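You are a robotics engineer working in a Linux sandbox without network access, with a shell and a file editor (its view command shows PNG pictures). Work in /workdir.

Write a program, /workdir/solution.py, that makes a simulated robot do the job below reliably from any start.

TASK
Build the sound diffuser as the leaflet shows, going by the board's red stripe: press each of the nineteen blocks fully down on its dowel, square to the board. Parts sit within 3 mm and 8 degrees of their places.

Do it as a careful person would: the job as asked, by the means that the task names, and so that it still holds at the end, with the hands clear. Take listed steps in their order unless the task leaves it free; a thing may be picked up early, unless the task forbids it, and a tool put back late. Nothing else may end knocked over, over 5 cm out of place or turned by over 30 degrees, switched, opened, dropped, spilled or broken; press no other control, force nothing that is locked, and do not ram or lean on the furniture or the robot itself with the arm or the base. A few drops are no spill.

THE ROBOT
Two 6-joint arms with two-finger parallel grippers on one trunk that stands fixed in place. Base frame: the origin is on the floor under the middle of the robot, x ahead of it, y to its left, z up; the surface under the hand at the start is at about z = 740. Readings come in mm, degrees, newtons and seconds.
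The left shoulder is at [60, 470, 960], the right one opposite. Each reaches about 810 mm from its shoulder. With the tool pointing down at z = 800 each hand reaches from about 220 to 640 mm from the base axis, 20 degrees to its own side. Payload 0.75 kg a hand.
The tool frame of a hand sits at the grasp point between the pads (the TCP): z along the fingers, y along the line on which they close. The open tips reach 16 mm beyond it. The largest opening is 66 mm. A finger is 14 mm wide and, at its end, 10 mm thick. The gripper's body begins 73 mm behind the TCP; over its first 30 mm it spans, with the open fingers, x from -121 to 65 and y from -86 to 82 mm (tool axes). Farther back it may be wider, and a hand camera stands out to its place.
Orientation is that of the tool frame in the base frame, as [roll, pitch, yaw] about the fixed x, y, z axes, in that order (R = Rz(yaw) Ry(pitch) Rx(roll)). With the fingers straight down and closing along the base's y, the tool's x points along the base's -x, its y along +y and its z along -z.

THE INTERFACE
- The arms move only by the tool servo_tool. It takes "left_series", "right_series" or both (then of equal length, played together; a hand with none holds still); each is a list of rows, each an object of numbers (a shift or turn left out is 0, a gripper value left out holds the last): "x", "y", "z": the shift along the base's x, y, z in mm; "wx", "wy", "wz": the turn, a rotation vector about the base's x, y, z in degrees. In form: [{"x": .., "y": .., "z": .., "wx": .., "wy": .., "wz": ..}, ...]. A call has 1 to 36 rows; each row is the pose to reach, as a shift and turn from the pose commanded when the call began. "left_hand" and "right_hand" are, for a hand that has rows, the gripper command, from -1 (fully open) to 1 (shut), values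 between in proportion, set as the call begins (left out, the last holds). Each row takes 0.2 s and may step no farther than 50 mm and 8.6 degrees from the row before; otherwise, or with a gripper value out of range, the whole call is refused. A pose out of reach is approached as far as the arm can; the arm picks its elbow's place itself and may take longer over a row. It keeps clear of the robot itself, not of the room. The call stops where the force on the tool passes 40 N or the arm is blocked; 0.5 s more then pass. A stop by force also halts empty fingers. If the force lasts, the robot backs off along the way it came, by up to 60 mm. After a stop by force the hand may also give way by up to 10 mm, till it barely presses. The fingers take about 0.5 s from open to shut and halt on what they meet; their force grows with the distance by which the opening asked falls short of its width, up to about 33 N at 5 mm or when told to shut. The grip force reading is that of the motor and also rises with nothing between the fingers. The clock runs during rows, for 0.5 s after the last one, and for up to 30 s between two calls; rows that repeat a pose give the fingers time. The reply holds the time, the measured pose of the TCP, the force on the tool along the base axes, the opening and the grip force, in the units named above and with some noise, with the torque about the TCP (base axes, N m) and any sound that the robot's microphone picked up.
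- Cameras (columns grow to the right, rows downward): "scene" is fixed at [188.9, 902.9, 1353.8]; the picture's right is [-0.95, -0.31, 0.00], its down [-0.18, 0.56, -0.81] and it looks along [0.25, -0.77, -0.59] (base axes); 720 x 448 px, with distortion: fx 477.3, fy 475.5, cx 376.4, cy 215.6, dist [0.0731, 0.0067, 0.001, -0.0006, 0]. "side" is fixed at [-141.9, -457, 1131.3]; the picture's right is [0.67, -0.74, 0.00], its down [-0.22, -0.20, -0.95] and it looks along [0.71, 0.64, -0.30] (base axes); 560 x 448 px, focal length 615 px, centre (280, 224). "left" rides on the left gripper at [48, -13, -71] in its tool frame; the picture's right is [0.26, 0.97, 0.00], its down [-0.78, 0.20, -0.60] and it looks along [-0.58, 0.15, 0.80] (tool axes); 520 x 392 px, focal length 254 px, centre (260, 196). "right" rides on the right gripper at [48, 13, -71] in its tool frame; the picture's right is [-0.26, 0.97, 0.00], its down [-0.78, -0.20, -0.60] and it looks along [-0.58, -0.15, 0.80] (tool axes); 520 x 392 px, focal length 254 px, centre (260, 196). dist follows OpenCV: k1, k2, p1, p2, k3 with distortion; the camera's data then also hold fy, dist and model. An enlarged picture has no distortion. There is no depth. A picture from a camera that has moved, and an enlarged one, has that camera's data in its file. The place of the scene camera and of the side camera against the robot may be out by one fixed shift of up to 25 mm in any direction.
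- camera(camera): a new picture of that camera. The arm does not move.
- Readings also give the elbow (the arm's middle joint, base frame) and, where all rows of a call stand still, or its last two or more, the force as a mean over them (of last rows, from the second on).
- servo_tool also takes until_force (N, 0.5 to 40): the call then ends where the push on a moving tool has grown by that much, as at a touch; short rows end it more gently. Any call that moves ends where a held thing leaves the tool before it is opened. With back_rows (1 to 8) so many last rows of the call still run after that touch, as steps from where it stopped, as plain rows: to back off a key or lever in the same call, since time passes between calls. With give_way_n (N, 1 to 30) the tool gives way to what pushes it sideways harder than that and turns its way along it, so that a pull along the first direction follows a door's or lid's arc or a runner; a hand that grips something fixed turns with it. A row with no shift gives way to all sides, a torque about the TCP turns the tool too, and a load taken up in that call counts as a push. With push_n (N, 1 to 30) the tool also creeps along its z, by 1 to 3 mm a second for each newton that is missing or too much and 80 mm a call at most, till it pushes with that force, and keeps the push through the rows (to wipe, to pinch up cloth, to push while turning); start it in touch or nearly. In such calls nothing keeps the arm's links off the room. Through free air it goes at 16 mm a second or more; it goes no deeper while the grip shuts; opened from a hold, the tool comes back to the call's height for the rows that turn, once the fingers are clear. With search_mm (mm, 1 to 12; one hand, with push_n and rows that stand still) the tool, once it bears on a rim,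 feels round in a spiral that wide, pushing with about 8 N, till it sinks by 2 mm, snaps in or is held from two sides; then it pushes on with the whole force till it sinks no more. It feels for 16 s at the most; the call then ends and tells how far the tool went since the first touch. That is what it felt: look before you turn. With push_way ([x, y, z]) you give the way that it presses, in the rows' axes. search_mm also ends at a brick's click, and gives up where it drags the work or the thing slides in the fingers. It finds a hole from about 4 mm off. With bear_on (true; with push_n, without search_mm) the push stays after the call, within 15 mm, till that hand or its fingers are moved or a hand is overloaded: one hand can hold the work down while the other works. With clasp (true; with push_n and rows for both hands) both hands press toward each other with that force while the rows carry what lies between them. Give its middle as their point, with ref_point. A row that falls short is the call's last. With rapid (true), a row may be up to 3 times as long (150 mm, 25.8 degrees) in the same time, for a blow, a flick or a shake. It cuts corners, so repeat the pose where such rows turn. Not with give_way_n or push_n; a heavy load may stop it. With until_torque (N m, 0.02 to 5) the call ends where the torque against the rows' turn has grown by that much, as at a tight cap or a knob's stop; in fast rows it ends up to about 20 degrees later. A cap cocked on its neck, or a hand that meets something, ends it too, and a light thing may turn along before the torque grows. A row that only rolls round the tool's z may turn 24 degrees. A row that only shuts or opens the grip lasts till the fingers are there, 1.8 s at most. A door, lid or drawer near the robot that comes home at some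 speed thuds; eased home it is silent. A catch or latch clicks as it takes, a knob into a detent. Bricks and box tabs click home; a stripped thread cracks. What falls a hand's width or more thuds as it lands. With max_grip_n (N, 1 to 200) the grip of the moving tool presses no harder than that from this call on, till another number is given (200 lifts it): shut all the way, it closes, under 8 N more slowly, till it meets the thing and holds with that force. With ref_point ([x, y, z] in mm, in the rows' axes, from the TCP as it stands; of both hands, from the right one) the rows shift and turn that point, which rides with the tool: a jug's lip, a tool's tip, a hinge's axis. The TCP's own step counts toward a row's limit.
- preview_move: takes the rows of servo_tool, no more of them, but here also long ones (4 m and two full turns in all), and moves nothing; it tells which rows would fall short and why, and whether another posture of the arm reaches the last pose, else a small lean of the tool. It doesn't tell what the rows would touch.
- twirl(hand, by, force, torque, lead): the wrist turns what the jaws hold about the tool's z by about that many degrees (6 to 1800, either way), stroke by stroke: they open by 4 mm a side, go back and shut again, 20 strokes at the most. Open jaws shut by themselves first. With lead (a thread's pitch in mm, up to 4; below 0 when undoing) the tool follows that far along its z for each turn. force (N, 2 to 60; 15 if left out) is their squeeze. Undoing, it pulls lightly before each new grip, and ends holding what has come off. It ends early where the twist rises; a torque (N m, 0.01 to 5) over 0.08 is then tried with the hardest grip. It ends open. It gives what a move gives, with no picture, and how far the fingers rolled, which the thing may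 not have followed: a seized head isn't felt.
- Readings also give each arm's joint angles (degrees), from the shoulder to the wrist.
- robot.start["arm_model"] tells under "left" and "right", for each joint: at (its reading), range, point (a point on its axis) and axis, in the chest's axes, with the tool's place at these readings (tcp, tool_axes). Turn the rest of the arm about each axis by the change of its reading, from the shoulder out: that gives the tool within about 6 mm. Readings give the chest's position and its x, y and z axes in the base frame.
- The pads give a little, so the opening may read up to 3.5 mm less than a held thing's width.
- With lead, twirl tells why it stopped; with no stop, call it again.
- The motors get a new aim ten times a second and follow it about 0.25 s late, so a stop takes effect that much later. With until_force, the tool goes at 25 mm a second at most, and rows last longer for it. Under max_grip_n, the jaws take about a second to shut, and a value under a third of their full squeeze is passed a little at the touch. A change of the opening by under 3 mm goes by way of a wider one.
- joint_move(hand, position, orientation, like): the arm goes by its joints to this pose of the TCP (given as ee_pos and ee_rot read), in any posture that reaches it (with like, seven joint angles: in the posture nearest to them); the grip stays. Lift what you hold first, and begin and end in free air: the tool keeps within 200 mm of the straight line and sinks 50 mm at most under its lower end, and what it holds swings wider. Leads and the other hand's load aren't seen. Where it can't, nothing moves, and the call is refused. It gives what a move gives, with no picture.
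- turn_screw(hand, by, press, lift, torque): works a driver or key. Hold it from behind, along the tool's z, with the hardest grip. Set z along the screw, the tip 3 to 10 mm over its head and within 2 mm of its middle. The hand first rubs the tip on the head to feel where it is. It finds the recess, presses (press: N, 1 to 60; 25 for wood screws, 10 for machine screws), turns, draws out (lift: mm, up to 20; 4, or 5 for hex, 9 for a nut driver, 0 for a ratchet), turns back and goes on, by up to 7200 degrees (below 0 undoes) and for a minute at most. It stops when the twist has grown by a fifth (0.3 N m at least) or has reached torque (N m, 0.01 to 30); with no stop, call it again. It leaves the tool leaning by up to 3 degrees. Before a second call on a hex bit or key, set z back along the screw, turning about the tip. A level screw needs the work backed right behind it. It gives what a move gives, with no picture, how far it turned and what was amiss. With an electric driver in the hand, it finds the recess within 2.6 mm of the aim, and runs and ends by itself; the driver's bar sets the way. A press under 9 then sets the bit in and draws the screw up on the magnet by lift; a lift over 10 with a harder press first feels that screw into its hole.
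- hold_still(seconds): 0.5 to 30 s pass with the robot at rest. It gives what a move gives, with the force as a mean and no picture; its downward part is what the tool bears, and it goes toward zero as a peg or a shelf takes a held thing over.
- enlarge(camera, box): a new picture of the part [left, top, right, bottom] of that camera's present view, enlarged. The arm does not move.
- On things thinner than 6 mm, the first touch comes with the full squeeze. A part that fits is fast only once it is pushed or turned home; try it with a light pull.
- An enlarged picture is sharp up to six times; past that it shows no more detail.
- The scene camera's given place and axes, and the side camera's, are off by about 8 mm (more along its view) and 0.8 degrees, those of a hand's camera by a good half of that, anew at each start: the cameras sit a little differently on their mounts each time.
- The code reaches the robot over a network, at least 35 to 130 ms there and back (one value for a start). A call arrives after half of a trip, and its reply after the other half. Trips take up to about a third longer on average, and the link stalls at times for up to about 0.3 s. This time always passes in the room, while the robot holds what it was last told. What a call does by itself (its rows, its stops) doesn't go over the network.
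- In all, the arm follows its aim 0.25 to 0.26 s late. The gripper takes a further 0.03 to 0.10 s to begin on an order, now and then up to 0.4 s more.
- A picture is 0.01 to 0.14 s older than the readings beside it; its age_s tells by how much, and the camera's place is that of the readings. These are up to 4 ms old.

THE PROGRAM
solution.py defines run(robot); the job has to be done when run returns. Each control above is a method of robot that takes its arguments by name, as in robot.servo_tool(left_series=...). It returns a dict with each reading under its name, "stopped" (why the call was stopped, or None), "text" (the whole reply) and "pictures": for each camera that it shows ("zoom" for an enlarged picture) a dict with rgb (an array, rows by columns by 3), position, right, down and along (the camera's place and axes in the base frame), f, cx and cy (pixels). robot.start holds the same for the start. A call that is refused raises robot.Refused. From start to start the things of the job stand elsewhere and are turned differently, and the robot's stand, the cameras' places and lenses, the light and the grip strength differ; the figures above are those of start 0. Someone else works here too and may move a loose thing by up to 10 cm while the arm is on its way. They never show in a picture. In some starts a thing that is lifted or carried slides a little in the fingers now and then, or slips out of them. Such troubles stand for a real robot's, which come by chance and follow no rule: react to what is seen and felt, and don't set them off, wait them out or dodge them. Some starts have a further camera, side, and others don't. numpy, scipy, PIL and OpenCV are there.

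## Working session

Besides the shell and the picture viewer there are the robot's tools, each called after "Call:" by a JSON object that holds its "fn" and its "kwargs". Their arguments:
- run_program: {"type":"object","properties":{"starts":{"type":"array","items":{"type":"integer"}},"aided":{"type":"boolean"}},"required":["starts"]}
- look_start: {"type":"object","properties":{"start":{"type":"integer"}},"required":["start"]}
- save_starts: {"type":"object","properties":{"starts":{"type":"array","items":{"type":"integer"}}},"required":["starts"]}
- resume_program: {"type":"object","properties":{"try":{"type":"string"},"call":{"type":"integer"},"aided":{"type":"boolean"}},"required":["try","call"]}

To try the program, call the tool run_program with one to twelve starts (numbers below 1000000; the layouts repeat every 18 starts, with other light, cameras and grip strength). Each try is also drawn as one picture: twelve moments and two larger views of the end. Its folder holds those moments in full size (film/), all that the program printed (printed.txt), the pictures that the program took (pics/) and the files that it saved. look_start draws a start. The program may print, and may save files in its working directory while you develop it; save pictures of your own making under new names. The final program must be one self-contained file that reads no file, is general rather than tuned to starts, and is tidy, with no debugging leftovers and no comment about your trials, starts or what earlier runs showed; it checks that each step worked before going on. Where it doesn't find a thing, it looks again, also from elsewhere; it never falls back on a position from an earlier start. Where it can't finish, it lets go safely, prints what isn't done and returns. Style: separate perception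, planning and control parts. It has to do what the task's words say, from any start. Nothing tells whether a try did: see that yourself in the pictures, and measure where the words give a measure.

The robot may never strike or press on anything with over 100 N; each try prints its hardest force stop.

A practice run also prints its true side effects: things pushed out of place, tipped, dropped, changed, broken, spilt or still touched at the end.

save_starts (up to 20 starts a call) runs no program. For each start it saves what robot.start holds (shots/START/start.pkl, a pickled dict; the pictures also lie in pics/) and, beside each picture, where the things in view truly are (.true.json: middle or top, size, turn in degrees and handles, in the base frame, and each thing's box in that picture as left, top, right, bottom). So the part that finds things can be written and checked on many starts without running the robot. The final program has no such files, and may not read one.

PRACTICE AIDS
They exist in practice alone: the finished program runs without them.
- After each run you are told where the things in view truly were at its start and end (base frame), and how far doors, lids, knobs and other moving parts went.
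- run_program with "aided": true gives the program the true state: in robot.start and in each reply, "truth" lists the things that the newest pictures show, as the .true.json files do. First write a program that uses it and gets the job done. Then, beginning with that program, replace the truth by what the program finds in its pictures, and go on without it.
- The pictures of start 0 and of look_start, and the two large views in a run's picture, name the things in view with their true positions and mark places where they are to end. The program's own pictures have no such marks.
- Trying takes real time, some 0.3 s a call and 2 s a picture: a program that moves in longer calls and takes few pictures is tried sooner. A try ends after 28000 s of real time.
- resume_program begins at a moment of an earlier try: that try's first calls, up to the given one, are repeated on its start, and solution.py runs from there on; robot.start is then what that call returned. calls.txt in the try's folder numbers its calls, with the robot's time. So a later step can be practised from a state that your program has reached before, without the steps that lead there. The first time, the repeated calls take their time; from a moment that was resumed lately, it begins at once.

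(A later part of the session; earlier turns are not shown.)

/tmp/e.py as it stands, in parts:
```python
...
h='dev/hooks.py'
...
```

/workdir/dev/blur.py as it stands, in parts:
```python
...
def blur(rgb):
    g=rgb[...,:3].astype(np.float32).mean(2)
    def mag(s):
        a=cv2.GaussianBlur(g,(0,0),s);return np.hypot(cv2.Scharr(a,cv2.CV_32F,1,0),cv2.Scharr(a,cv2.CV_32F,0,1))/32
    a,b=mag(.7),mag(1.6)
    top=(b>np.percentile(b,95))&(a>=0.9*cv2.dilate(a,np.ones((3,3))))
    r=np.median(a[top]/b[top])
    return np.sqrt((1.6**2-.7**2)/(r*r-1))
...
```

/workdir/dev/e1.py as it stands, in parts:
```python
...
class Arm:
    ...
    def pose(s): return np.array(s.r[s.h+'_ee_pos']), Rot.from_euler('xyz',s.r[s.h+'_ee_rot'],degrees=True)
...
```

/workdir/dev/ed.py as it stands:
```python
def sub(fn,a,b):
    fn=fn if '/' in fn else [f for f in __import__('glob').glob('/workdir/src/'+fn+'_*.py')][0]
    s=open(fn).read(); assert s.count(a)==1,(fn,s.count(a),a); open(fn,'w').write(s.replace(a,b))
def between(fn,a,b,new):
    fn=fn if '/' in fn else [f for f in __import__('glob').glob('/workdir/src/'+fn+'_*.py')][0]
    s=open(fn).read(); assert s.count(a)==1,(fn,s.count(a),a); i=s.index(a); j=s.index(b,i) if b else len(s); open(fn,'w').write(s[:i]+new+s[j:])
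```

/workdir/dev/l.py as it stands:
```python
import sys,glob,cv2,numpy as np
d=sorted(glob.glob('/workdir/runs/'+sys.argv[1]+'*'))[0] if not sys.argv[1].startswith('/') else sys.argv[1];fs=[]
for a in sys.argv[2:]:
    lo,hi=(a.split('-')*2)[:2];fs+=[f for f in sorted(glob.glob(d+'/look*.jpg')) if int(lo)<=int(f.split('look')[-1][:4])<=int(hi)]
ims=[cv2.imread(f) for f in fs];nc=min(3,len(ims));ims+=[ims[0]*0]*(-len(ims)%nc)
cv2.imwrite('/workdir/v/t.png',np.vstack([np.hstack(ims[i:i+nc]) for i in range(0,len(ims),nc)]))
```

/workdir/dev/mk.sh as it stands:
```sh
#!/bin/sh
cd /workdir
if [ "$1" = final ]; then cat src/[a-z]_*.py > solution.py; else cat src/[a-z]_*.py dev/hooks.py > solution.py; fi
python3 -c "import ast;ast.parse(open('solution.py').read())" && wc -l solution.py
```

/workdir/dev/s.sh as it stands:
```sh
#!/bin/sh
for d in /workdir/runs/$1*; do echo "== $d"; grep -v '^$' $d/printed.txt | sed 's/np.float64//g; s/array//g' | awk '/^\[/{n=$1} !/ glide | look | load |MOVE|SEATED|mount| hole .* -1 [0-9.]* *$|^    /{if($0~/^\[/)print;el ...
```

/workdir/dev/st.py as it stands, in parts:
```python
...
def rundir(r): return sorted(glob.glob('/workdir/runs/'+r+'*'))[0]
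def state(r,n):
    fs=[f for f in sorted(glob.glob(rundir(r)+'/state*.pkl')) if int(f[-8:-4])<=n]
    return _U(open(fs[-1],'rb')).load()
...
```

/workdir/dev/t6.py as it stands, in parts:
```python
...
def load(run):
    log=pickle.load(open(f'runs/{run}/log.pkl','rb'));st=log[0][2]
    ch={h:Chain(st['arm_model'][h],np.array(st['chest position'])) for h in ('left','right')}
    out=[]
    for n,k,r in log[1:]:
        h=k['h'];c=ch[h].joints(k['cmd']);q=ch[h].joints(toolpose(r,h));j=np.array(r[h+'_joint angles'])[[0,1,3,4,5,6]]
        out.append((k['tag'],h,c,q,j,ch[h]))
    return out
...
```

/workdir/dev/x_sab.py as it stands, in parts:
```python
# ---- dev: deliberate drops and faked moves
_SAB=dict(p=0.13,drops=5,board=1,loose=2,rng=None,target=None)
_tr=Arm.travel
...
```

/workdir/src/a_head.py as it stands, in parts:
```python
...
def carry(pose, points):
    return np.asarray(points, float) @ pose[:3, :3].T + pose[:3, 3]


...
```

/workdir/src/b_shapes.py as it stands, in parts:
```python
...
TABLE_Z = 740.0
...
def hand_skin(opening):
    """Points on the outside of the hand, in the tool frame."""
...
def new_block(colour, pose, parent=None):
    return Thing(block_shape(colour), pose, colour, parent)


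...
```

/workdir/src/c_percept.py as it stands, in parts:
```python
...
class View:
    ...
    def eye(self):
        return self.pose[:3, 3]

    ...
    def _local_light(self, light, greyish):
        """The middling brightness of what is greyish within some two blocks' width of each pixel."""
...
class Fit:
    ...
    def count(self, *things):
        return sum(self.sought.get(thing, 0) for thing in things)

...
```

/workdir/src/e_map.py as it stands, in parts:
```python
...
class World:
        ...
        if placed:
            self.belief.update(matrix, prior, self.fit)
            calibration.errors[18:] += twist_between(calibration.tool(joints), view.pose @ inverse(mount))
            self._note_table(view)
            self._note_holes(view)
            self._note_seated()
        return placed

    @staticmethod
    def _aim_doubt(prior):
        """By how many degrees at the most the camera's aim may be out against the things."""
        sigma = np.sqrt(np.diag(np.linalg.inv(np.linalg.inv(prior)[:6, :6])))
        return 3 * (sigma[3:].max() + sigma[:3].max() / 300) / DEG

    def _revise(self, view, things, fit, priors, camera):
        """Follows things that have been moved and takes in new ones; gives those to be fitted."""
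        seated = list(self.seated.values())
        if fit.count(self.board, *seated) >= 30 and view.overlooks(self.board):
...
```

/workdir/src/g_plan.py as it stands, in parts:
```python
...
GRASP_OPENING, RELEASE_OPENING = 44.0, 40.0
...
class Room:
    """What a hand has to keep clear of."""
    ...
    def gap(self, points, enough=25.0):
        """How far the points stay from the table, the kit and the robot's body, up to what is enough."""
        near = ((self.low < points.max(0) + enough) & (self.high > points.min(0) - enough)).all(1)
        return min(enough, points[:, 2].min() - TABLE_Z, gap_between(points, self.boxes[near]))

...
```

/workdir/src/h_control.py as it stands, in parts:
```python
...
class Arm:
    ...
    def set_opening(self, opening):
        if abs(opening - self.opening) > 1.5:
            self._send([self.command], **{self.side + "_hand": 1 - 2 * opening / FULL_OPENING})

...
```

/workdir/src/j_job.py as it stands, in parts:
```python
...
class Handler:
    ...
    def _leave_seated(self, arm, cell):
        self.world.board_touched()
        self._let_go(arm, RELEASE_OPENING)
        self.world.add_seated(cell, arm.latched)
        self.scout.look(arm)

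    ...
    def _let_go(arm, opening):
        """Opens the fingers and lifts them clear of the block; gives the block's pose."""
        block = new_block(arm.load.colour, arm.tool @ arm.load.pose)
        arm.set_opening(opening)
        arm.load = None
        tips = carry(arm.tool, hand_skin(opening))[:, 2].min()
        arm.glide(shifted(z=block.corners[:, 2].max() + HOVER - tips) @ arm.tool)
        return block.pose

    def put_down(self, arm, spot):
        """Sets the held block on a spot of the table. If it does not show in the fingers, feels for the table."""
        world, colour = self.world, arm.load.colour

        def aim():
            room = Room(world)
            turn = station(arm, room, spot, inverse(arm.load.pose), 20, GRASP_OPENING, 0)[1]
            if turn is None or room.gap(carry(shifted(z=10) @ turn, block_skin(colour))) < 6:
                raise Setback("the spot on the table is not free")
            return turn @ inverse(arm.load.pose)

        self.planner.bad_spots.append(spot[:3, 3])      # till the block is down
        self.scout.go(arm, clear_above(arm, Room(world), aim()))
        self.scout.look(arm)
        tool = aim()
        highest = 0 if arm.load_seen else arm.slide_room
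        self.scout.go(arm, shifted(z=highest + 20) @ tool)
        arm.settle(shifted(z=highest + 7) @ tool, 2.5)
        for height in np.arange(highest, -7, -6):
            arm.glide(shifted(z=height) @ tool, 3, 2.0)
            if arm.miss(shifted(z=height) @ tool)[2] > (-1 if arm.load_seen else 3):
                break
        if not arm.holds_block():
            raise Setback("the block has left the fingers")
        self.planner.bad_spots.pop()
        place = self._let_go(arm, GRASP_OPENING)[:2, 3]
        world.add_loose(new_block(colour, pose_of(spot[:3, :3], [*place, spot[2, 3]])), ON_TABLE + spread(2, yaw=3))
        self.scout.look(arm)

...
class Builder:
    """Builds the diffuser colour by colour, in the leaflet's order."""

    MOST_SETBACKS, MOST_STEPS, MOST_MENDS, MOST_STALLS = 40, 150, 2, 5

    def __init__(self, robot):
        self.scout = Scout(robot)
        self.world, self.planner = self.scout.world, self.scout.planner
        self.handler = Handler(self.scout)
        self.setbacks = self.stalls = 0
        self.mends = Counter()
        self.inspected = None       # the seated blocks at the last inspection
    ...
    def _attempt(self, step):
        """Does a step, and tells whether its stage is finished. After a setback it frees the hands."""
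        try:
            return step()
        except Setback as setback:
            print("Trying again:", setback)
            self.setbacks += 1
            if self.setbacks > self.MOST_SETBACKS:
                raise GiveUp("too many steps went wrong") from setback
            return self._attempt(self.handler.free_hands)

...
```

```bash
cd /workdir; cat > dev/t26.py <<'E'
exec(open('dev/t24.py').read().split("if __name__")[0])
sc=state('020_start225',135);arm=sc.arms[0];print(arm.grey,sc.arms[1].grey)
for n,pts in ((103,[(395,120),(440,120),(350,90),(395,70),(300,130)]),(106,[(152,78),(110,40),(195,50),(180,110)]),(91,[(270,110),(200,70),(350,110),(270,200)]),(94,[(265,115),(200,70),(340,70)])):
    im=cv2.imread(sorted(glob.glob(rundir('020_start225')+'/look%04d*'%n))[0])[...,::-1].astype(float)
    for x,y in pts:
        t=im[y-5:y+6,x-5:x+6].mean((0,1))/arm.grey;print(n,'%.2f g %.3f b %.3f'%(t.max(),t[1]/t[0],t[2]/t[0]),end=' | ')
    print()
E
python3 dev/t26.py;python3 dev/l.py 020_start225 26; python3 -c "
import cv2;im=cv2.imread('/workdir/v/t.png');cv2.imwrite('/workdir/v/t.png',cv2.resize(im,None,fx=.6,fy=.6))"
```

```text
[141.38 142.48 127.8 ] [149.45 146.38 129.1 ]
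103 1.32 g 1.003 b 0.994 | 103 1.08 g 1.049 b 1.083 | 103 0.90 g 1.017 b 1.055 | 103 0.94 g 1.033 b 1.090 | 103 0.83 g 1.010 b 1.021 | 
106 1.49 g 0.993 b 0.975 | 106 1.18 g 1.039 b 1.077 | 106 1.03 g 1.017 b 1.027 | 106 0.97 g 1.015 b 1.038 | 
91 1.51 g 0.984 b 0.965 | 91 0.91 g 1.008 b 1.010 | 91 1.06 g 1.006 b 1.018 | 91 1.09 g 1.033 b 1.067 | 
94 1.20 g 0.981 b 0.942 | 94 0.97 g 1.019 b 1.029 | 94 0.70 g 1.003 b 1.026 | 
```

View /workdir/v/t.png

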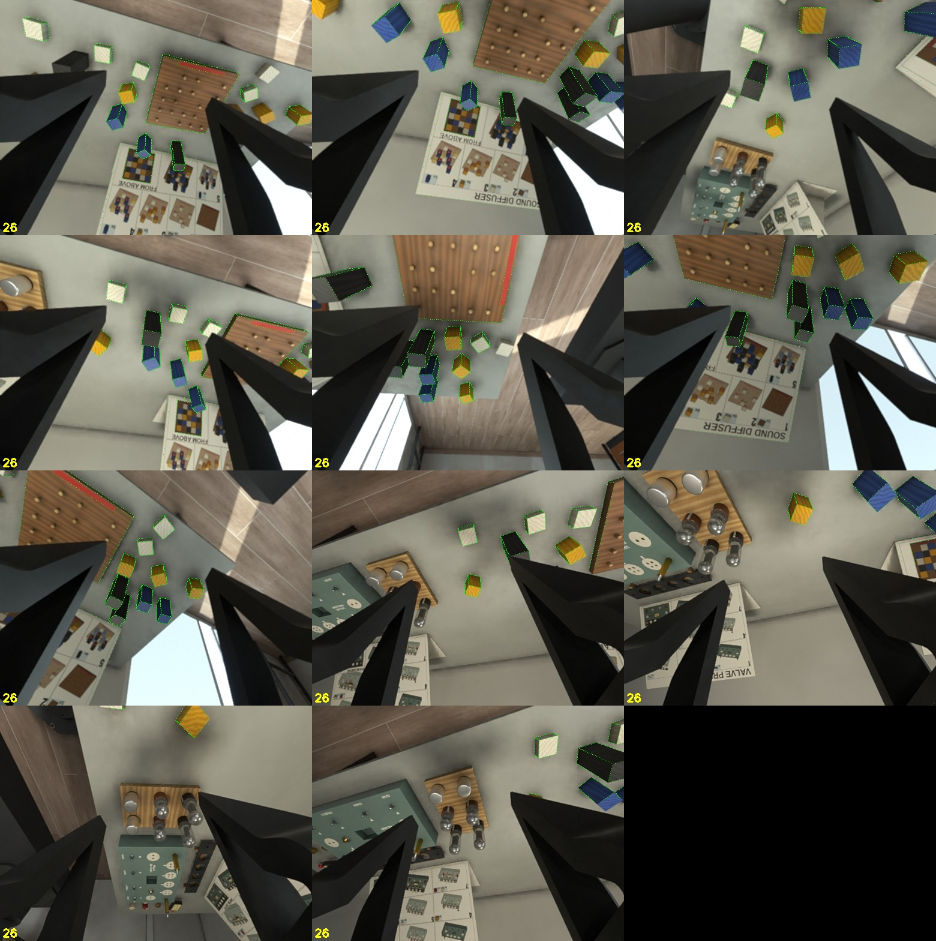

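```bash
cd /workdir; export OMP_NUM_THREADS=1; time python3 dev/t20.py; python3 - <<'E'
exec(open('/workdir/dev/ed.py').read())
between('c','        around = self._local_light(','    def edge_maps','''        greyish = (blue > 0.8) & (blue < 1.2) & (light > 0.62) & (self.past_riders > 0.9)
        white = ((light > 1.14 * self._local_middle(light, greyish, np.arange(0.6, 2.2, 0.05)))
                 & (blue > 0.78) & (blue < self._local_middle(blue, greyish, np.arange(1.0, 1.15, 0.02))))
        masks = {
            "white": white,
            "yellow": (blue < 0.43) & (green > 0.58) & (light > 0.35),
            "blue": (blue > 1.4) & (light > 0.25),
            "black": (light < 0.68) & (blue > 0.72) & (blue < 1.35),
            "red": (green < 0.52) & (light > 0.45),
            "brown": (blue > 0.38) & (blue < 0.7) & (green > 0.6) & (green < 0.82),
            "table": (light > 0.55) & (light < 1.4) & (blue > 0.91) & (blue < 1.15) & (green > 0.94) & ~white,
        }
        return {name: mask.astype(np.float32) for name, mask in masks.items()}

    def _local_middle(self, values, counted, levels):
        """Among the levels, the middling one of the counted values within some two blocks' width of each pixel."""
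        width = int(90 * self.f / max(self.eye[2] - TABLE_Z - 25, 80)) // 8 * 2 + 1
        values, counted = values[::4, ::4], counted[::4, ::4].astype(np.float32)
        half = cv2.blur(counted, (width, width)) / 2
        above = sum(cv2.blur(counted * (values > level), (width, width)) > half for level in levels)
        return cv2.resize(np.float32(levels[0] + (levels[1] - levels[0]) * (above - 0.5)), tuple(map(int, self.size)))

''')
E
python3 dev/t20.py; python3 dev/t24.py 2>/dev/null
```

```text
time 1.0094765822027492 [(('black', 'hit'), 219), (('black', 'miss'), 2), (('blue', 'false'), 6), (('blue', 'hit'), 364), (('blue', 'miss'), 4), (('white', 'false'), 19), (('white', 'hit'), 392), (('white', 'miss'), 7), (('yellow', 'false'), 1), (('yellow', 'hit'), 396), (('yellow', 'miss'), 3)]
[('yellow', '015_start111', 133, [391.0, -171.0]), ('blue', '015_start112', 146, [551.0, 404.0])]
time 1.0372054759209617 [(('black', 'hit'), 219), (('black', 'miss'), 2), (('blue', 'false'), 6), (('blue', 'hit'), 364), (('blue', 'miss'), 4), (('white', 'false'), 19), (('white', 'hit'), 392), (('white', 'miss'), 7), (('yellow', 'false'), 1), (('yellow', 'hit'), 396), (('yellow', 'miss'), 3)]
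[('yellow', '015_start111', 133, [391.0, -171.0]), ('blue', '015_start112', 146, [551.0, 404.0])]
pose score 0.3798586 [301.72 435.2  992.18]
[351.52 573.59 765.  ] [1.36 1.36 1.35]
[(69, array([352.83, 577.1 , 765.  ])), (33, array([273.48, 587.27, 765.  ])), (127, array([692.03, 435.39, 765.  ])), (19, array([698.42, 482.24, 765.  ]))]
{'[352.15 577.19 752.56]': np.float64(0.8644178266342323)}
0.72532725 [351.52 575.59 752.5 ]
0.864417414521009 75 75 (np.float64(1.0), np.float64(1.0))
pose score 0.49964595 [458.24 604.55 990.79]
[356.27 581.35 765.  ] [1.54 1.53 1.51]
[(73, array([352.05, 578.66, 765.  ])), (40, array([449.44, 225.06, 765.  ]))]
{'[351.45 578.61 752.51]': np.float64(0.9427814375233754)}
0.8485883 [352.27 579.35 752.5 ]
0.9350311949288722 66 66 (np.float64(1.0), np.float64(1.0))
real	2m40.601s
user	4m58.853s
sys	0m2.753s
```

```bash
cd /workdir; python3 - <<'E'
exec(open('/workdir/dev/ed.py').read())
sub('j','''        self._let_go(arm, RELEASE_OPENING)
''','''        self._let_go(arm)
''')
between('j','''    @staticmethod
    def _let_go''','        arm.load = None\n        tips','''    def _let_go(self, arm):
        """Opens the fingers as wide as there is room for, and lifts them clear of the block; gives its pose."""
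        block, room = new_block(arm.load.colour, arm.tool @ arm.load.pose), Room(self.world)
        wide = (opening for opening in (54, 50, 46, 43) if room.gap(carry(arm.tool, hand_skin(opening))) > 2.5)
        opening = next(wide, RELEASE_OPENING)
        arm.set_opening(opening)
''')
sub('j','self._let_go(arm, GRASP_OPENING)','self._let_go(arm)')
sub('j','= 40, 150, 2, 5','= 40, 150, 4, 5')
E
grep -n "pop" runs/020*/printed.txt | cut -c1-20 | sort | uniq -c; grep -h -A2 "pop" runs/020*/printed.txt | grep SEATED | cut -c1-60; python3 - <<'E'
import pickle,re
L=pickle.load(open('/workdir/runs/020_start217/log.pkl','rb'))
for n in (490,491,492): print(n,L[n][2]['text'][:900],'\n')
E
```

```text
      1 runs/020_start217/pr
      1 runs/020_start219/pr
      2 runs/020_start226/pr
      3 runs/020_start228/pr
      1 runs/020_start230/pr
[493 1123s] SEATED (0, 2) [1.08 0.01 1.13] False
[334 829s] SEATED (2, -1) [0.09 0.75 0.36] False
[171 410s] SEATED (-1, 1) [0.24 0.17 0.06] False
[459 1038s] SEATED (1, -1) [1.26 1.39 1.04] False
[418 984s] SEATED (2, 1) [0.21 0.35 0.71] False
[509 1158s] SEATED (-2, 0) [0.62 0.93 0.76] False
[519 1176s] SEATED (-2, 0) [1.98 0.81 0.33] False
[582 1385s] SEATED (-2, 0) [1.73 1.66 1.47] False
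490 time_s: 1118.7
left_ee_pos: [479.4, 226.0, 830.2]
left_ee_rot: [-178.4, -0.3, 92.1]
left_contact_force: [-0.3, -0.2, 10.4]
left_wrist_torque: [0.23, 0.29, 0.01]
left_width: 33.2
left_finger_force: 24.9
left_joint angles: [29.9, 35.9, 0.0, 81.6, 0.6, 64.0, -58.3]
left_elbow: [255.3, 357.0, 1170.7]
right_ee_pos: [298.5, -400.1, 1016.8]
right_ee_rot: [179.3, 0.9, -180.0]
right_contact_force: [-0.5, 0.3, 0.3]
right_wrist_torque: [0.0, 0.01, -0.02]
right_width: 44.2
right_finger_force: 0.0
right_joint angles: [16.0, -20.9, 0.0, 119.6, 0.4, 80.4, 15.8]
right_elbow: [8.5, -485.1, 1260.0]
left joints allow a turn about the tool's z of: [110.0, -230.0]
chest position: [-0.0, -0.1, 960.2]
chest axes: [[1.0, 0.0, 0.0001], [0.0, 1.0, 0.0001], [-0.0001, -0.0001, 1.0]]
heard: snap 

491 time_s: 1119.7
left_ee_pos: [477.5, 227.2, 825.8]
left_ee_rot: [-178.1, -0.5, 92.1]
left_contact_force: [2.1, -0.7, 3.2]
left_mean force: [1.41, -0.87, 4.66]
left_wrist_torque: [0.12, 0.2, 0.01]
left_width: 40.4
left_finger_force: 0.0
left_joint angles: [29.9, 36.2, 0.0, 81.9, 0.6, 63.8, -58.3]
left_elbow: [255.1, 359.6, 1166.4]
right_ee_pos: [298.5, -400.1, 1016.8]
right_ee_rot: [179.3, 0.9, -180.0]
right_contact_force: [-0.1, -0.7, 0.7]
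right_mean force: [0.24, -0.09, -0.11]
right_wrist_torque: [0.02, -0.05, -0.03]
right_width: 44.2
right_finger_force: 0.1
right_joint angles: [16.0, -20.9, 0.0, 119.6, 0.4, 80.4, 15.8]
right_elbow: [8.5, -485.1, 1260.0]
left joints allow a turn about the tool's z of: [110.0, -230.0]
chest position: [0.1, 0.0, 960.2]
chest axes: [[1.0, 0.0, 0.0], [0.0, 1.0, 0.0], [0.0, 0.0, 1.0]] 

492 time_s: 1123.3
left_ee_pos: [477.3, 226.4, 898.1]
left_ee_rot: [-178.2, -0.4, 92.1]
left_contact_force: [-1.5, 0.7, -5.2]
left_wrist_torque: [-0.13, -0.16, 0.02]
left_width: 40.4
left_finger_force: 0.0
left_joint angles: [30.0, 30.5, 0.0, 77.1, 0.6, 74.2, -58.1]
left_elbow: [234.6, 369.3, 1189.9]
right_ee_pos: [298.5, -400.1, 1016.8]
right_ee_rot: [179.3, 0.9, -180.0]
right_contact_force: [-0.3, -0.1, 0.5]
right_wrist_torque: [-0.02, 0.01, -0.01]
right_width: 44.2
right_finger_force: 0.1
right_joint angles: [16.0, -20.9, 0.0, 119.6, 0.4, 80.4, 15.8]
right_elbow: [8.5, -485.1, 1260.0]
left joints allow a turn about the tool's z of: [110.0, -230.0]
chest position: [0.1, 0.0, 960.2]
chest axes: [[1.0, 0.0, 0.0], [0.0, 1.0, 0.0], [0.0, 0.0, 1.0]]
heard: pop 
```

```bash
cd /workdir; python3 - <<'E'
import pickle,re,glob,collections
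for f in sorted(glob.glob('runs/013*/log.pkl')+glob.glob('runs/02*/log.pkl')+glob.glob('runs/019*/log.pkl')):
    L=pickle.load(open(f,'rb'));ev=[(n,h) for n,(a,k,r) in enumerate(L) for h in re.findall(r'heard: (.*)',r.get('text',''))]
    s=sum(h.count('snap') for n,h in ev);p=sum(h.count('pop') for n,h in ev)
    print(f[5:17],s,p,s-p,[(n,h) for n,h in ev if h.strip()!='snap'][:14])
E
```

```text
013_start11/ 19 1 18 [(523, 'pop')]
013_start16/ 19 0 19 []
013_start4/l 19 0 19 []
013_start7/l 19 0 19 []
013_start8/l 19 0 19 []
019_start100 4 0 4 [(52, 'thud')]
019_start101 4 0 4 [(109, 'thud')]
019_start102 15 1 14 [(128, 'thud'), (235, 'pop'), (400, 'thud'), (436, 'thud')]
019_start105 4 0 4 []
019_start106 9 0 9 []
020_start216 19 0 19 []
020_start217 20 1 19 [(492, 'pop')]
020_start218 19 0 19 []
020_start222 19 0 19 []
```

```bash
cd /workdir; sed -i 's/p=0.13,drops=5/p=0.11,drops=3/' dev/x_sab.py; dev/mk.sh && cat dev/x_sab.py >> solution.py; rm -rf runs/00* runs/010* runs/011* runs/012* runs/014* runs/016* runs/017*; df -h /workdir | tail -1
```

```text
2602 solution.py
/dev/vda        252G  3.6G   78G   5% /
```

Call:
{"fn": "run_program", "kwargs": {"starts": [238,241,242,245,249,250,243,247], "aided": true}}

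```text
start 238: the program ran to its end; ended at 1743 s after 767 calls; force stops 0; side effects: none; picture: runs/021_start238/film.png
truly, at the start (base frame, mm): diffuser board middle [456.0, 170.0, 755.0], turned -90.0 degrees; short diffuser block middle [373.0, 323.0, 752.0], turned -83.0 degrees; short diffuser block middle [316.0, -61.0, 752.0], turned -114.0 degrees; short diffuser block middle [314.0, 321.0, 752.0], turned -149.0 degrees; short diffuser block middle [366.0, -153.0, 752.0], turned -17.0 degrees; short diffuser block middle [365.0, 36.0, 752.0], turned -90.0 degrees; medium diffuser block middle [365.0, 488.0, 765.0], turned -97.0 degrees; medium diffuser block middle [397.0, 389.0, 765.0], turned -152.0 degrees; medium diffuser block middle [459.0, -227.0, 765.0], turned -123.0 degrees; medium diffuser block middle [337.0, 382.0, 765.0], turned -77.0 degrees; medium diffuser block middle [465.0, 23.0, 765.0], turned 11.0 degrees; long diffuser block middle [662.0, -73.0, 777.0], turned 24.0 degrees; long diffuser block middle [575.0, -16.0, 777.0], turned -79.0 degrees; long diffuser block middle [441.0, 456.0, 777.0], turned -142.0 degrees; long diffuser block middle [400.0, -72.0, 777.0], turned -71.0 degrees; long diffuser block middle [562.0, 406.0, 777.0], turned 130.0 degrees
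truly, at the end (base frame, mm): diffuser board middle [453.0, 174.0, 755.0], turned -91.0 degrees; short diffuser block middle [493.0, 174.0, 771.0], turned -1.0 degrees; short diffuser block middle [385.0, 138.0, 771.0], turned -91.0 degrees; short diffuser block middle [530.0, 209.0, 771.0], turned 179.0 degrees; short diffuser block middle [422.0, 246.0, 771.0], turned 179.0 degrees; short diffuser block middle [457.0, 102.0, 771.0], turned -1.0 degrees; medium diffuser block middle [529.0, 101.0, 783.0], turned 89.0 degrees; medium diffuser block middle [421.0, 174.0, 783.0], turned 179.0 degrees; medium diffuser block middle [386.0, 246.0, 783.0], turned 89.0 degrees; medium diffuser block middle [494.0, 210.0, 783.0], turned 179.0 degrees; medium diffuser block middle [457.0, 138.0, 783.0], turned 179.0 degrees; long diffuser block middle [458.0, 210.0, 796.0], turned 90.0 degrees; long diffuser block middle [385.0, 174.0, 796.0], turned 89.0 degrees; long diffuser block middle [493.0, 138.0, 796.0], turned 179.0 degrees; long diffuser block middle [421.0, 102.0, 796.0], turned 3.0 degrees; long diffuser block middle [530.0, 245.0, 796.0], turned -91.0 degrees

start 241: the program ran to its end; ended at 1461 s after 690 calls; force stops 0; side effects: none; picture: runs/021_start241/film.png
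truly, at the start (base frame, mm): diffuser board middle [366.0, 173.0, 755.0], turned -93.0 degrees; short diffuser block middle [427.0, 354.0, 752.0], turned -90.0 degrees; short diffuser block middle [314.0, -37.0, 752.0], turned 47.0 degrees; short diffuser block middle [320.0, 328.0, 752.0], turned -85.0 degrees; short diffuser block middle [325.0, -180.0, 752.0], turned -157.0 degrees; short diffuser block middle [378.0, 26.0, 752.0], turned -107.0 degrees; medium diffuser block middle [288.0, 499.0, 765.0], turned 149.0 degrees; medium diffuser block middle [441.0, 404.0, 765.0], turned -95.0 degrees; medium diffuser block middle [449.0, -150.0, 765.0], turned -155.0 degrees; medium diffuser block middle [303.0, 402.0, 765.0], turned 4.0 degrees; medium diffuser block middle [435.0, 3.0, 765.0], turned 177.0 degrees; long diffuser block middle [612.0, -105.0, 777.0], turned 39.0 degrees; long diffuser block middle [575.0, 48.0, 777.0], turned 59.0 degrees; long diffuser block middle [353.0, 466.0, 777.0], turned -111.0 degrees; long diffuser block middle [421.0, -54.0, 777.0], turned -72.0 degrees; long diffuser block middle [511.0, 431.0, 777.0], turned 144.0 degrees
truly, at the end (base frame, mm): diffuser board middle [362.0, 174.0, 755.0], turned -93.0 degrees; short diffuser block middle [402.0, 173.0, 771.0], turned 87.0 degrees; short diffuser block middle [363.0, 102.0, 771.0], turned 87.0 degrees; short diffuser block middle [440.0, 207.0, 771.0], turned 177.0 degrees; short diffuser block middle [293.0, 141.0, 771.0], turned -3.0 degrees; short diffuser block middle [333.0, 248.0, 771.0], turned -3.0 degrees; medium diffuser block middle [404.0, 209.0, 783.0], turned 87.0 degrees; medium diffuser block middle [435.0, 99.0, 783.0], turned -92.0 degrees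; medium diffuser block middle [330.0, 176.0, 783.0], turned 87.0 degrees; medium diffuser block middle [365.0, 138.0, 783.0], turned -93.0 degrees; medium diffuser block middle [297.0, 249.0, 783.0], turned 178.0 degrees; long diffuser block middle [294.0, 177.0, 796.0], turned 87.0 degrees; long diffuser block middle [368.0, 210.0, 796.0], turned 87.0 degrees; long diffuser block middle [401.0, 137.0, 796.0], turned -92.0 degrees; long diffuser block middle [441.0, 243.0, 796.0], turned -92.0 degrees; long diffuser block middle [327.0, 104.0, 796.0], turned 178.0 degrees

start 242: the program ran to its end; ended at 1364 s after 640 calls; force stops 0; side effects: none; picture: runs/021_start242/film.png
truly, at the start (base frame, mm): diffuser board middle [503.0, 131.0, 755.0], turned -86.0 degrees; short diffuser block middle [445.0, 303.0, 752.0], turned -76.0 degrees; short diffuser block middle [355.0, -61.0, 752.0], turned -93.0 degrees; short diffuser block middle [345.0, 248.0, 752.0], turned -88.0 degrees; short diffuser block middle [363.0, -173.0, 752.0], turned -89.0 degrees; short diffuser block middle [339.0, 7.0, 752.0], turned 40.0 degrees; medium diffuser block middle [322.0, 447.0, 765.0], turned 21.0 degrees; medium diffuser block middle [406.0, 360.0, 765.0], turned -74.0 degrees; medium diffuser block middle [438.0, -183.0, 765.0], turned 70.0 degrees; medium diffuser block middle [338.0, 332.0, 765.0], turned -87.0 degrees; medium diffuser block middle [425.0, -39.0, 765.0], turned 132.0 degrees; long diffuser block middle [573.0, -174.0, 777.0], turned -4.0 degrees; long diffuser block middle [534.0, -51.0, 777.0], turned -171.0 degrees; long diffuser block middle [415.0, 429.0, 777.0], turned 65.0 degrees; long diffuser block middle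 [423.0, -101.0, 777.0], turned -78.0 degrees; long diffuser block middle [595.0, 387.0, 777.0], turned 158.0 degrees
truly, at the end (base frame, mm): diffuser board middle [503.0, 133.0, 755.0], turned -87.0 degrees; short diffuser block middle [543.0, 136.0, 771.0], turned -87.0 degrees; short diffuser block middle [437.0, 93.0, 771.0], turned -177.0 degrees; short diffuser block middle [576.0, 174.0, 771.0], turned -87.0 degrees; short diffuser block middle [467.0, 203.0, 771.0], turned -177.0 degrees; short diffuser block middle [511.0, 62.0, 771.0], turned 92.0 degrees; medium diffuser block middle [541.0, 172.0, 783.0], turned 3.0 degrees; medium diffuser block middle [509.0, 98.0, 783.0], turned -177.0 degrees; medium diffuser block middle [431.0, 201.0, 783.0], turned 93.0 degrees; medium diffuser block middle [471.0, 131.0, 783.0], turned -87.0 degrees; medium diffuser block middle [583.0, 66.0, 783.0], turned -176.0 degrees; long diffuser block middle [505.0, 169.0, 796.0], turned 93.0 degrees; long diffuser block middle [435.0, 129.0, 796.0], turned -177.0 degrees; long diffuser block middle [545.0, 100.0, 796.0], turned 93.0 degrees; long diffuser block middle [574.0, 210.0, 796.0], turned -87.0 degrees; long diffuser block middle [475.0, 60.0, 796.0], turned -86.0 degrees

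start 245: the program ran to its end; ended at 1392 s after 655 calls; force stops 0; side effects: none; picture: runs/021_start245/film.png
truly, at the start (base frame, mm): diffuser board middle [390.0, 240.0, 755.0], turned 90.0 degrees; short diffuser block middle [392.0, 380.0, 752.0], turned -88.0 degrees; short diffuser block middle [347.0, -3.0, 752.0], turned -88.0 degrees; short diffuser block middle [301.0, 379.0, 752.0], turned -96.0 degrees; short diffuser block middle [306.0, -119.0, 752.0], turned -28.0 degrees; short diffuser block middle [322.0, 68.0, 752.0], turned -73.0 degrees; medium diffuser block middle [315.0, 528.0, 765.0], turned 66.0 degrees; medium diffuser block middle [451.0, 396.0, 765.0], turned -126.0 degrees; medium diffuser block middle [382.0, -77.0, 765.0], turned -70.0 degrees; medium diffuser block middle [309.0, 442.0, 765.0], turned 0.0 degrees; medium diffuser block middle [408.0, 82.0, 765.0], turned -82.0 degrees; long diffuser block middle [517.0, -68.0, 777.0], turned 101.0 degrees; long diffuser block middle [489.0, 41.0, 777.0], turned -35.0 degrees; long diffuser block middle [386.0, 520.0, 777.0], turned -90.0 degrees; long diffuser block middle [409.0, -1.0, 777.0], turned -162.0 degrees; long diffuser block middle [521.0, 391.0, 777.0], turned -129.0 degrees
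truly, at the end (base frame, mm): diffuser board middle [387.0, 241.0, 755.0], turned 90.0 degrees; short diffuser block middle [455.0, 277.0, 771.0], turned 90.0 degrees; short diffuser block middle [347.0, 241.0, 771.0], turned 179.0 degrees; short diffuser block middle [311.0, 205.0, 771.0], turned 0.0 degrees; short diffuser block middle [383.0, 313.0, 771.0], turned 90.0 degrees; short diffuser block middle [419.0, 169.0, 771.0], turned 0.0 degrees; medium diffuser block middle [383.0, 277.0, 783.0], turned 0.0 degrees; medium diffuser block middle [419.0, 241.0, 783.0], turned -90.0 degrees; medium diffuser block middle [311.0, 313.0, 783.0], turned 90.0 degrees; medium diffuser block middle [455.0, 169.0, 783.0], turned 0.0 degrees; medium diffuser block middle [347.0, 205.0, 783.0], turned 0.0 degrees; long diffuser block middle [347.0, 277.0, 796.0], turned -180.0 degrees; long diffuser block middle [311.0, 169.0, 796.0], turned 89.0 degrees; long diffuser block middle [383.0, 205.0, 796.0], turned -90.0 degrees; long diffuser block middle [419.0, 313.0, 796.0], turned 89.0 degrees; long diffuser block middle [455.0, 241.0, 796.0], turned -91.0 degrees

start 249: the program ran to its end; ended at 1601 s after 708 calls; force stops 0; side effects: none; picture: runs/021_start249/film.png
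truly, at the start (base frame, mm): diffuser board middle [405.0, 74.0, 755.0], turned -93.0 degrees; short diffuser block middle [414.0, 235.0, 752.0], turned -148.0 degrees; short diffuser block middle [305.0, -152.0, 752.0], turned -173.0 degrees; short diffuser block middle [287.0, 235.0, 752.0], turned 103.0 degrees; short diffuser block middle [390.0, -325.0, 752.0], turned -9.0 degrees; short diffuser block middle [296.0, -93.0, 752.0], turned 47.0 degrees; medium diffuser block middle [353.0, 407.0, 765.0], turned -150.0 degrees; medium diffuser block middle [328.0, 293.0, 765.0], turned -74.0 degrees; medium diffuser block middle [379.0, -243.0, 765.0], turned 130.0 degrees; medium diffuser block middle [349.0, 217.0, 765.0], turned -95.0 degrees; medium diffuser block middle [394.0, -73.0, 765.0], turned 80.0 degrees; long diffuser block middle [427.0, -141.0, 777.0], turned 170.0 degrees; long diffuser block middle [515.0, -71.0, 777.0], turned -179.0 degrees; long diffuser block middle [412.0, 386.0, 777.0], turned -105.0 degrees; long diffuser block middle [371.0, -158.0, 777.0], turned -94.0 degrees; long diffuser block middle [444.0, 310.0, 777.0], turned 149.0 degrees
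truly, at the end (base frame, mm): diffuser board middle [403.0, 76.0, 755.0], turned -93.0 degrees; short diffuser block middle [481.0, 108.0, 771.0], turned 178.0 degrees; short diffuser block middle [375.0, 149.0, 771.0], turned -93.0 degrees; short diffuser block middle [404.0, 4.0, 771.0], turned -3.0 degrees; short diffuser block middle [334.0, 43.0, 771.0], turned -2.0 degrees; short diffuser block middle [443.0, 74.0, 771.0], turned -93.0 degrees; medium diffuser block middle [445.0, 110.0, 783.0], turned 177.0 degrees; medium diffuser block middle [371.0, 77.0, 783.0], turned 87.0 degrees; medium diffuser block middle [339.0, 151.0, 783.0], turned 87.0 degrees; medium diffuser block middle [406.0, 40.0, 783.0], turned 177.0 degrees; medium diffuser block middle [476.0, 0.0, 783.0], turned 177.0 degrees; long diffuser block middle [409.0, 112.0, 796.0], turned -93.0 degrees; long diffuser block middle [335.0, 79.0, 796.0], turned 178.0 degrees; long diffuser block middle [442.0, 38.0, 796.0], turned -93.0 degrees; long diffuser block middle [482.0, 144.0, 796.0], turned -93.0 degrees; long diffuser block middle [368.0, 5.0, 796.0], turned 177.0 degrees

start 250: the program ran to its end; ended at 1612 s after 824 calls; force stops 0; side effects: none; picture: runs/021_start250/film.png
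truly, at the start (base frame, mm): diffuser board middle [528.0, 156.0, 755.0], turned -94.0 degrees; short diffuser block middle [501.0, 308.0, 752.0], turned -84.0 degrees; short diffuser block middle [391.0, -58.0, 752.0], turned 176.0 degrees; short diffuser block middle [368.0, 183.0, 752.0], turned 177.0 degrees; short diffuser block middle [484.0, -36.0, 752.0], turned -107.0 degrees; short diffuser block middle [370.0, 66.0, 752.0], turned -25.0 degrees; medium diffuser block middle [391.0, 526.0, 765.0], turned 128.0 degrees; medium diffuser block middle [479.0, 403.0, 765.0], turned -75.0 degrees; medium diffuser block middle [500.0, -126.0, 765.0], turned -121.0 degrees; medium diffuser block middle [418.0, 401.0, 765.0], turned 135.0 degrees; medium diffuser block middle [411.0, 0.0, 765.0], turned -70.0 degrees; long diffuser block middle [592.0, -150.0, 777.0], turned -22.0 degrees; long diffuser block middle [546.0, 15.0, 777.0], turned -92.0 degrees; long diffuser block middle [513.0, 483.0, 777.0], turned 143.0 degrees; long diffuser block middle [542.0, -44.0, 777.0], turned -108.0 degrees; long diffuser block middle [540.0, 367.0, 777.0], turned -121.0 degrees
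truly, at the end (base frame, mm): diffuser board middle [525.0, 158.0, 755.0], turned -94.0 degrees; short diffuser block middle [565.0, 156.0, 771.0], turned 176.0 degrees; short diffuser block middle [455.0, 127.0, 771.0], turned 86.0 degrees; short diffuser block middle [524.0, 86.0, 771.0], turned 176.0 degrees; short diffuser block middle [498.0, 232.0, 771.0], turned -4.0 degrees; short diffuser block middle [603.0, 189.0, 771.0], turned -5.0 degrees; medium diffuser block middle [527.0, 122.0, 783.0], turned -94.0 degrees; medium diffuser block middle [567.0, 192.0, 783.0], turned -94.0 degrees; medium diffuser block middle [462.0, 235.0, 783.0], turned 176.0 degrees; medium diffuser block middle [493.0, 161.0, 783.0], turned -94.0 degrees; medium diffuser block middle [596.0, 82.0, 783.0], turned -4.0 degrees; long diffuser block middle [532.0, 194.0, 796.0], turned -4.0 degrees; long diffuser block middle [563.0, 120.0, 796.0], turned 85.0 degrees; long diffuser block middle [488.0, 89.0, 796.0], turned 85.0 degrees; long diffuser block middle [457.0, 163.0, 796.0], turned -94.0 degrees; long diffuser block middle [606.0, 225.0, 796.0], turned -95.0 degrees

start 243: the program ran to its end; ended at 1309 s after 595 calls; force stops 0; side effects: none; picture: runs/021_start243/film.png
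truly, at the start (base frame, mm): diffuser board middle [446.0, 329.0, 755.0], turned -89.0 degrees; short diffuser block middle [382.0, 485.0, 752.0], turned -141.0 degrees; short diffuser block middle [375.0, 91.0, 752.0], turned -87.0 degrees; short diffuser block middle [320.0, 494.0, 752.0], turned -104.0 degrees; short diffuser block middle [361.0, -50.0, 752.0], turned 178.0 degrees; short diffuser block middle [393.0, 183.0, 752.0], turned -99.0 degrees; medium diffuser block middle [403.0, 662.0, 765.0], turned -64.0 degrees; medium diffuser block middle [424.0, 554.0, 765.0], turned -130.0 degrees; medium diffuser block middle [491.0, -76.0, 765.0], turned -124.0 degrees; medium diffuser block middle [446.0, 469.0, 765.0], turned -81.0 degrees; medium diffuser block middle [456.0, 162.0, 765.0], turned 25.0 degrees; long diffuser block middle [531.0, 144.0, 777.0], turned -146.0 degrees; long diffuser block middle [631.0, 243.0, 777.0], turned 140.0 degrees; long diffuser block middle [513.0, 633.0, 777.0], turned -76.0 degrees; long diffuser block middle [489.0, 56.0, 777.0], turned -50.0 degrees; long diffuser block middle [505.0, 560.0, 777.0], turned -81.0 degrees
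truly, at the end (base frame, mm): diffuser board middle [445.0, 331.0, 755.0], turned -89.0 degrees; short diffuser block middle [378.0, 294.0, 771.0], turned -179.0 degrees; short diffuser block middle [450.0, 260.0, 771.0], turned 0.0 degrees; short diffuser block middle [521.0, 369.0, 771.0], turned -89.0 degrees; short diffuser block middle [412.0, 403.0, 771.0], turned -179.0 degrees; short diffuser block middle [485.0, 332.0, 771.0], turned -90.0 degrees; medium diffuser block middle [485.0, 368.0, 783.0], turned -179.0 degrees; medium diffuser block middle [413.0, 331.0, 783.0], turned -180.0 degrees; medium diffuser block middle [376.0, 402.0, 783.0], turned -89.0 degrees; medium diffuser block middle [522.0, 261.0, 783.0], turned -89.0 degrees; medium diffuser block middle [450.0, 296.0, 783.0], turned 1.0 degrees; long diffuser block middle [486.0, 296.0, 796.0], turned -89.0 degrees; long diffuser block middle [414.0, 259.0, 796.0], turned -180.0 degrees; long diffuser block middle [520.0, 405.0, 796.0], turned -89.0 degrees; long diffuser block middle [449.0, 368.0, 796.0], turned 0.0 degrees; long diffuser block middle [377.0, 330.0, 796.0], turned -178.0 degrees

start 247: the program ran to its end; ended at 861 s after 300 calls; force stops 0; side effects: none; picture: runs/021_start247/film.png
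truly, at the start (base frame, mm): diffuser board middle [427.0, 214.0, 755.0], turned -90.0 degrees; short diffuser block middle [389.0, 366.0, 752.0], turned -17.0 degrees; short diffuser block middle [329.0, 6.0, 752.0], turned -83.0 degrees; short diffuser block middle [312.0, 383.0, 752.0], turned 166.0 degrees; short diffuser block middle [308.0, -51.0, 752.0], turned 99.0 degrees; short diffuser block middle [273.0, 190.0, 752.0], turned 2.0 degrees; medium diffuser block middle [298.0, 515.0, 765.0], turned -155.0 degrees; medium diffuser block middle [388.0, 445.0, 765.0], turned -97.0 degrees; medium diffuser block middle [383.0, -151.0, 765.0], turned 22.0 degrees; medium diffuser block middle [301.0, 445.0, 765.0], turned 160.0 degrees; medium diffuser block middle [285.0, 123.0, 765.0], turned -68.0 degrees; long diffuser block middle [446.0, -140.0, 777.0], turned -120.0 degrees; long diffuser block middle [518.0, 37.0, 777.0], turned -169.0 degrees; long diffuser block middle [465.0, 575.0, 777.0], turned -167.0 degrees; long diffuser block middle [448.0, 71.0, 777.0], turned -85.0 degrees; long diffuser block middle [499.0, 452.0, 777.0], turned -111.0 degrees
truly, at the end (base frame, mm): diffuser board middle [473.0, 201.0, 755.0], turned -127.0 degrees; short diffuser block middle [555.0, 184.0, 771.0], turned -37.0 degrees; short diffuser block middle [491.0, 278.0, 771.0], turned 52.0 degrees; short diffuser block middle [397.0, 214.0, 771.0], turned 143.0 degrees; short diffuser block middle [505.0, 177.0, 771.0], turned 53.0 degrees; short diffuser block middle [432.0, 142.0, 770.0], turned 16.0 degrees; medium diffuser block middle [298.0, 515.0, 765.0], turned -155.0 degrees; medium diffuser block middle [388.0, 445.0, 765.0], turned -97.0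 degrees; medium diffuser block middle [383.0, -151.0, 765.0], turned 22.0 degrees; medium diffuser block middle [301.0, 445.0, 765.0], turned 160.0 degrees; medium diffuser block middle [285.0, 123.0, 765.0], turned -68.0 degrees; long diffuser block middle [446.0, -140.0, 777.0], turned -120.0 degrees; long diffuser block middle [518.0, 37.0, 777.0], turned -169.0 degrees; long diffuser block middle [465.0, 575.0, 777.0], turned -167.0 degrees; long diffuser block middle [445.0, 67.0, 777.0], turned -85.0 degrees; long diffuser block middle [499.0, 452.0, 777.0], turned -111.0 degrees
```

```bash
cd /workdir; dev/s.sh 021 22 | grep -v " hole " | sed 's/Trying again/TA/; s/the commanded pose.*//' | cut -c1-110
```

```text
== /workdir/runs/021_start238
[128 260s] SABOTAGE loose white 72
[129 TA: a white block is not free to take where it was
[146 343s] SABOTAGE board 91
[179 432s] SABOTAGE loose yellow 81
[180 TA: a yellow block is not free to take where it was
[186 444s] SABOTAGE drop yellow [494.  61. 851.]
[186 TA: the held thing left
[332 TA: a yellow block is not free to take where it was
[430 1032s] SABOTAGE drop blue [417. 103. 887.]
[430 TA: the held thing left
[463 1123s] MEND (2, -1)
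[530 1275s] SABOTAGE drop blue [435.  49. 920.]
[530 TA: the held thing left
[766 Done: all nineteen blocks are pressed home
[767 1743s] END seated 19 worst [1.08 1.15 3.36] real 1066s cpu 141s
== /workdir/runs/021_start241
[79 176s] SABOTAGE drop white [390.  42. 834.]
[79 TA: the held thing left
[141 303s] SABOTAGE drop yellow [438.   2. 793.]
[141 TA: the held thing left
[141 TA: the right arm stopped: out of reach
[152 331s] SABOTAGE loose yellow 96
[153 TA: a yellow block is not free to take where it was
[236 509s] SABOTAGE board 98
[272 594s] SABOTAGE drop yellow [371.  28. 809.]
[272 TA: the held thing left
[411 925s] SABOTAGE loose blue 27
[412 TA: a blue block is not free to take where it was
[637 TA: a black block does not show where it was
[689 Done: all nineteen blocks are pressed home
[690 1461s] END seated 19 worst [2.17 1.18 1.1 ] real 928s cpu 100s
== /workdir/runs/021_start242
[56 130s] SABOTAGE loose white 71
[57 TA: a white block is not free to take where it was
[115 238s] SABOTAGE loose white 50
[117 TA: a white block is not free to take where it was
[181 397s] SABOTAGE board 56
[582 1223s] SABOTAGE drop black [ 499. -140.  863.]
[582 TA: the held thing left
[638 Done: all nineteen blocks are pressed home
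[640 1364s] END seated 19 worst [0.69 0.79 1.47] real 875s cpu 93s
== /workdir/runs/021_start243
[93 225s] SABOTAGE loose white 39
[94 TA: a white block is not free to take where it was
[100 234s] SABOTAGE drop white [390. 454. 823.]
[100 TA: the held thing left
[111 TA: a white block is not free to take where it was
[115 279s] SABOTAGE loose white 64
[116 TA: a white block is not free to take where it was
[128 320s] SABOTAGE drop white [398. 397. 832.]
[128 TA: the held thing left
[454 985s] SABOTAGE board 54
[482 1045s] SABOTAGE drop black [513. 483. 922.]
[482 TA: the held thing left
[593 Done: all nineteen blocks are pressed home
[595 1309s] END seated 19 worst [0.75 1.04 0.81] real 889s cpu 145s
== /workdir/runs/021_start245
[34 90s] SABOTAGE drop white [420. 316. 832.]
[34 TA: the held thing left
[52 130s] SABOTAGE drop white [374. 430. 805.]
[52 TA: the held thing left
[83 218s] SABOTAGE loose white 84
[84 TA: a white block is not free to take where it was
[165 392s] SABOTAGE drop white [302. 379. 834.]
[165 TA: the held thing left
[194 455s] SABOTAGE loose white 72
[195 TA: a white block is not free to take where it was
[220 521s] SABOTAGE board 44
[654 Done: all nineteen blocks are pressed home
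[655 1392s] END seated 19 worst [0.62 0.45 0.96] real 865s cpu 101s
== /workdir/runs/021_start247
[51 127s] SABOTAGE board 42
[56 151s] SABOTAGE drop white [450. 148. 965.]
[56 TA: the held thing left
[78 222s] SABOTAGE drop white [435. 142. 825.]
[78 TA: the held thing left
[165 478s] SABOTAGE loose white 76
[168 TA: a white block is not free to take where it was
[200 579s] MEND (2, 0)
[273 764s] MEND (2, 0)
[299 Stopping: the board is not to be found
[299 Not done: no yellow block at (column, row) (-2, -2); no yellow block at (column, row) (-1, 1); no yellow 
[300 861s] END seated 5 worst [0.33 0.88 0.92] real 621s cpu 148s
== /workdir/runs/021_start249
[29 83s] SABOTAGE loose white 22
[30 TA: a white block is not free to take where it was
[77 185s] SABOTAGE drop white [355. -42. 845.]
[77 TA: the held thing left
[95 249s] SABOTAGE drop white [ 526. -324.  870.]
[95 TA: the held thing left
[131 372s] SABOTAGE loose white 62
[134 TA: a white block is not free to take where it was
[175 479s] SABOTAGE drop white [290. -59. 819.]
[175 TA: the held thing left
[250 647s] SABOTAGE board 51
[707 Done: all nineteen blocks are pressed home
[708 1601s] END seated 19 worst [0.55 1.07 0.84] real 1023s cpu 152s
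== /workdir/runs/021_start250
[52 139s] SABOTAGE board 63
[195 442s] SABOTAGE drop yellow [522. 126. 908.]
[195 TA: the held thing left
[204 465s] SABOTAGE loose yellow 20
[211 TA: a yellow block does not show where it was
[238 548s] SABOTAGE drop yellow [471. 410. 805.]
[238 TA: the held thing left
[254 582s] SABOTAGE drop yellow [432. 386. 898.]
[254 TA: the held thing left
[552 TA: the hand has no room at the dowel
[726 TA: a black block does not show where it was
[746 1479s] SABOTAGE loose black 34
[747 TA: a black block is not free to take where it was
[822 Done: all nineteen blocks are pressed home
[824 1612s] END seated 19 worst [0.68 1.39 1.28] real 1007s cpu 126s
```

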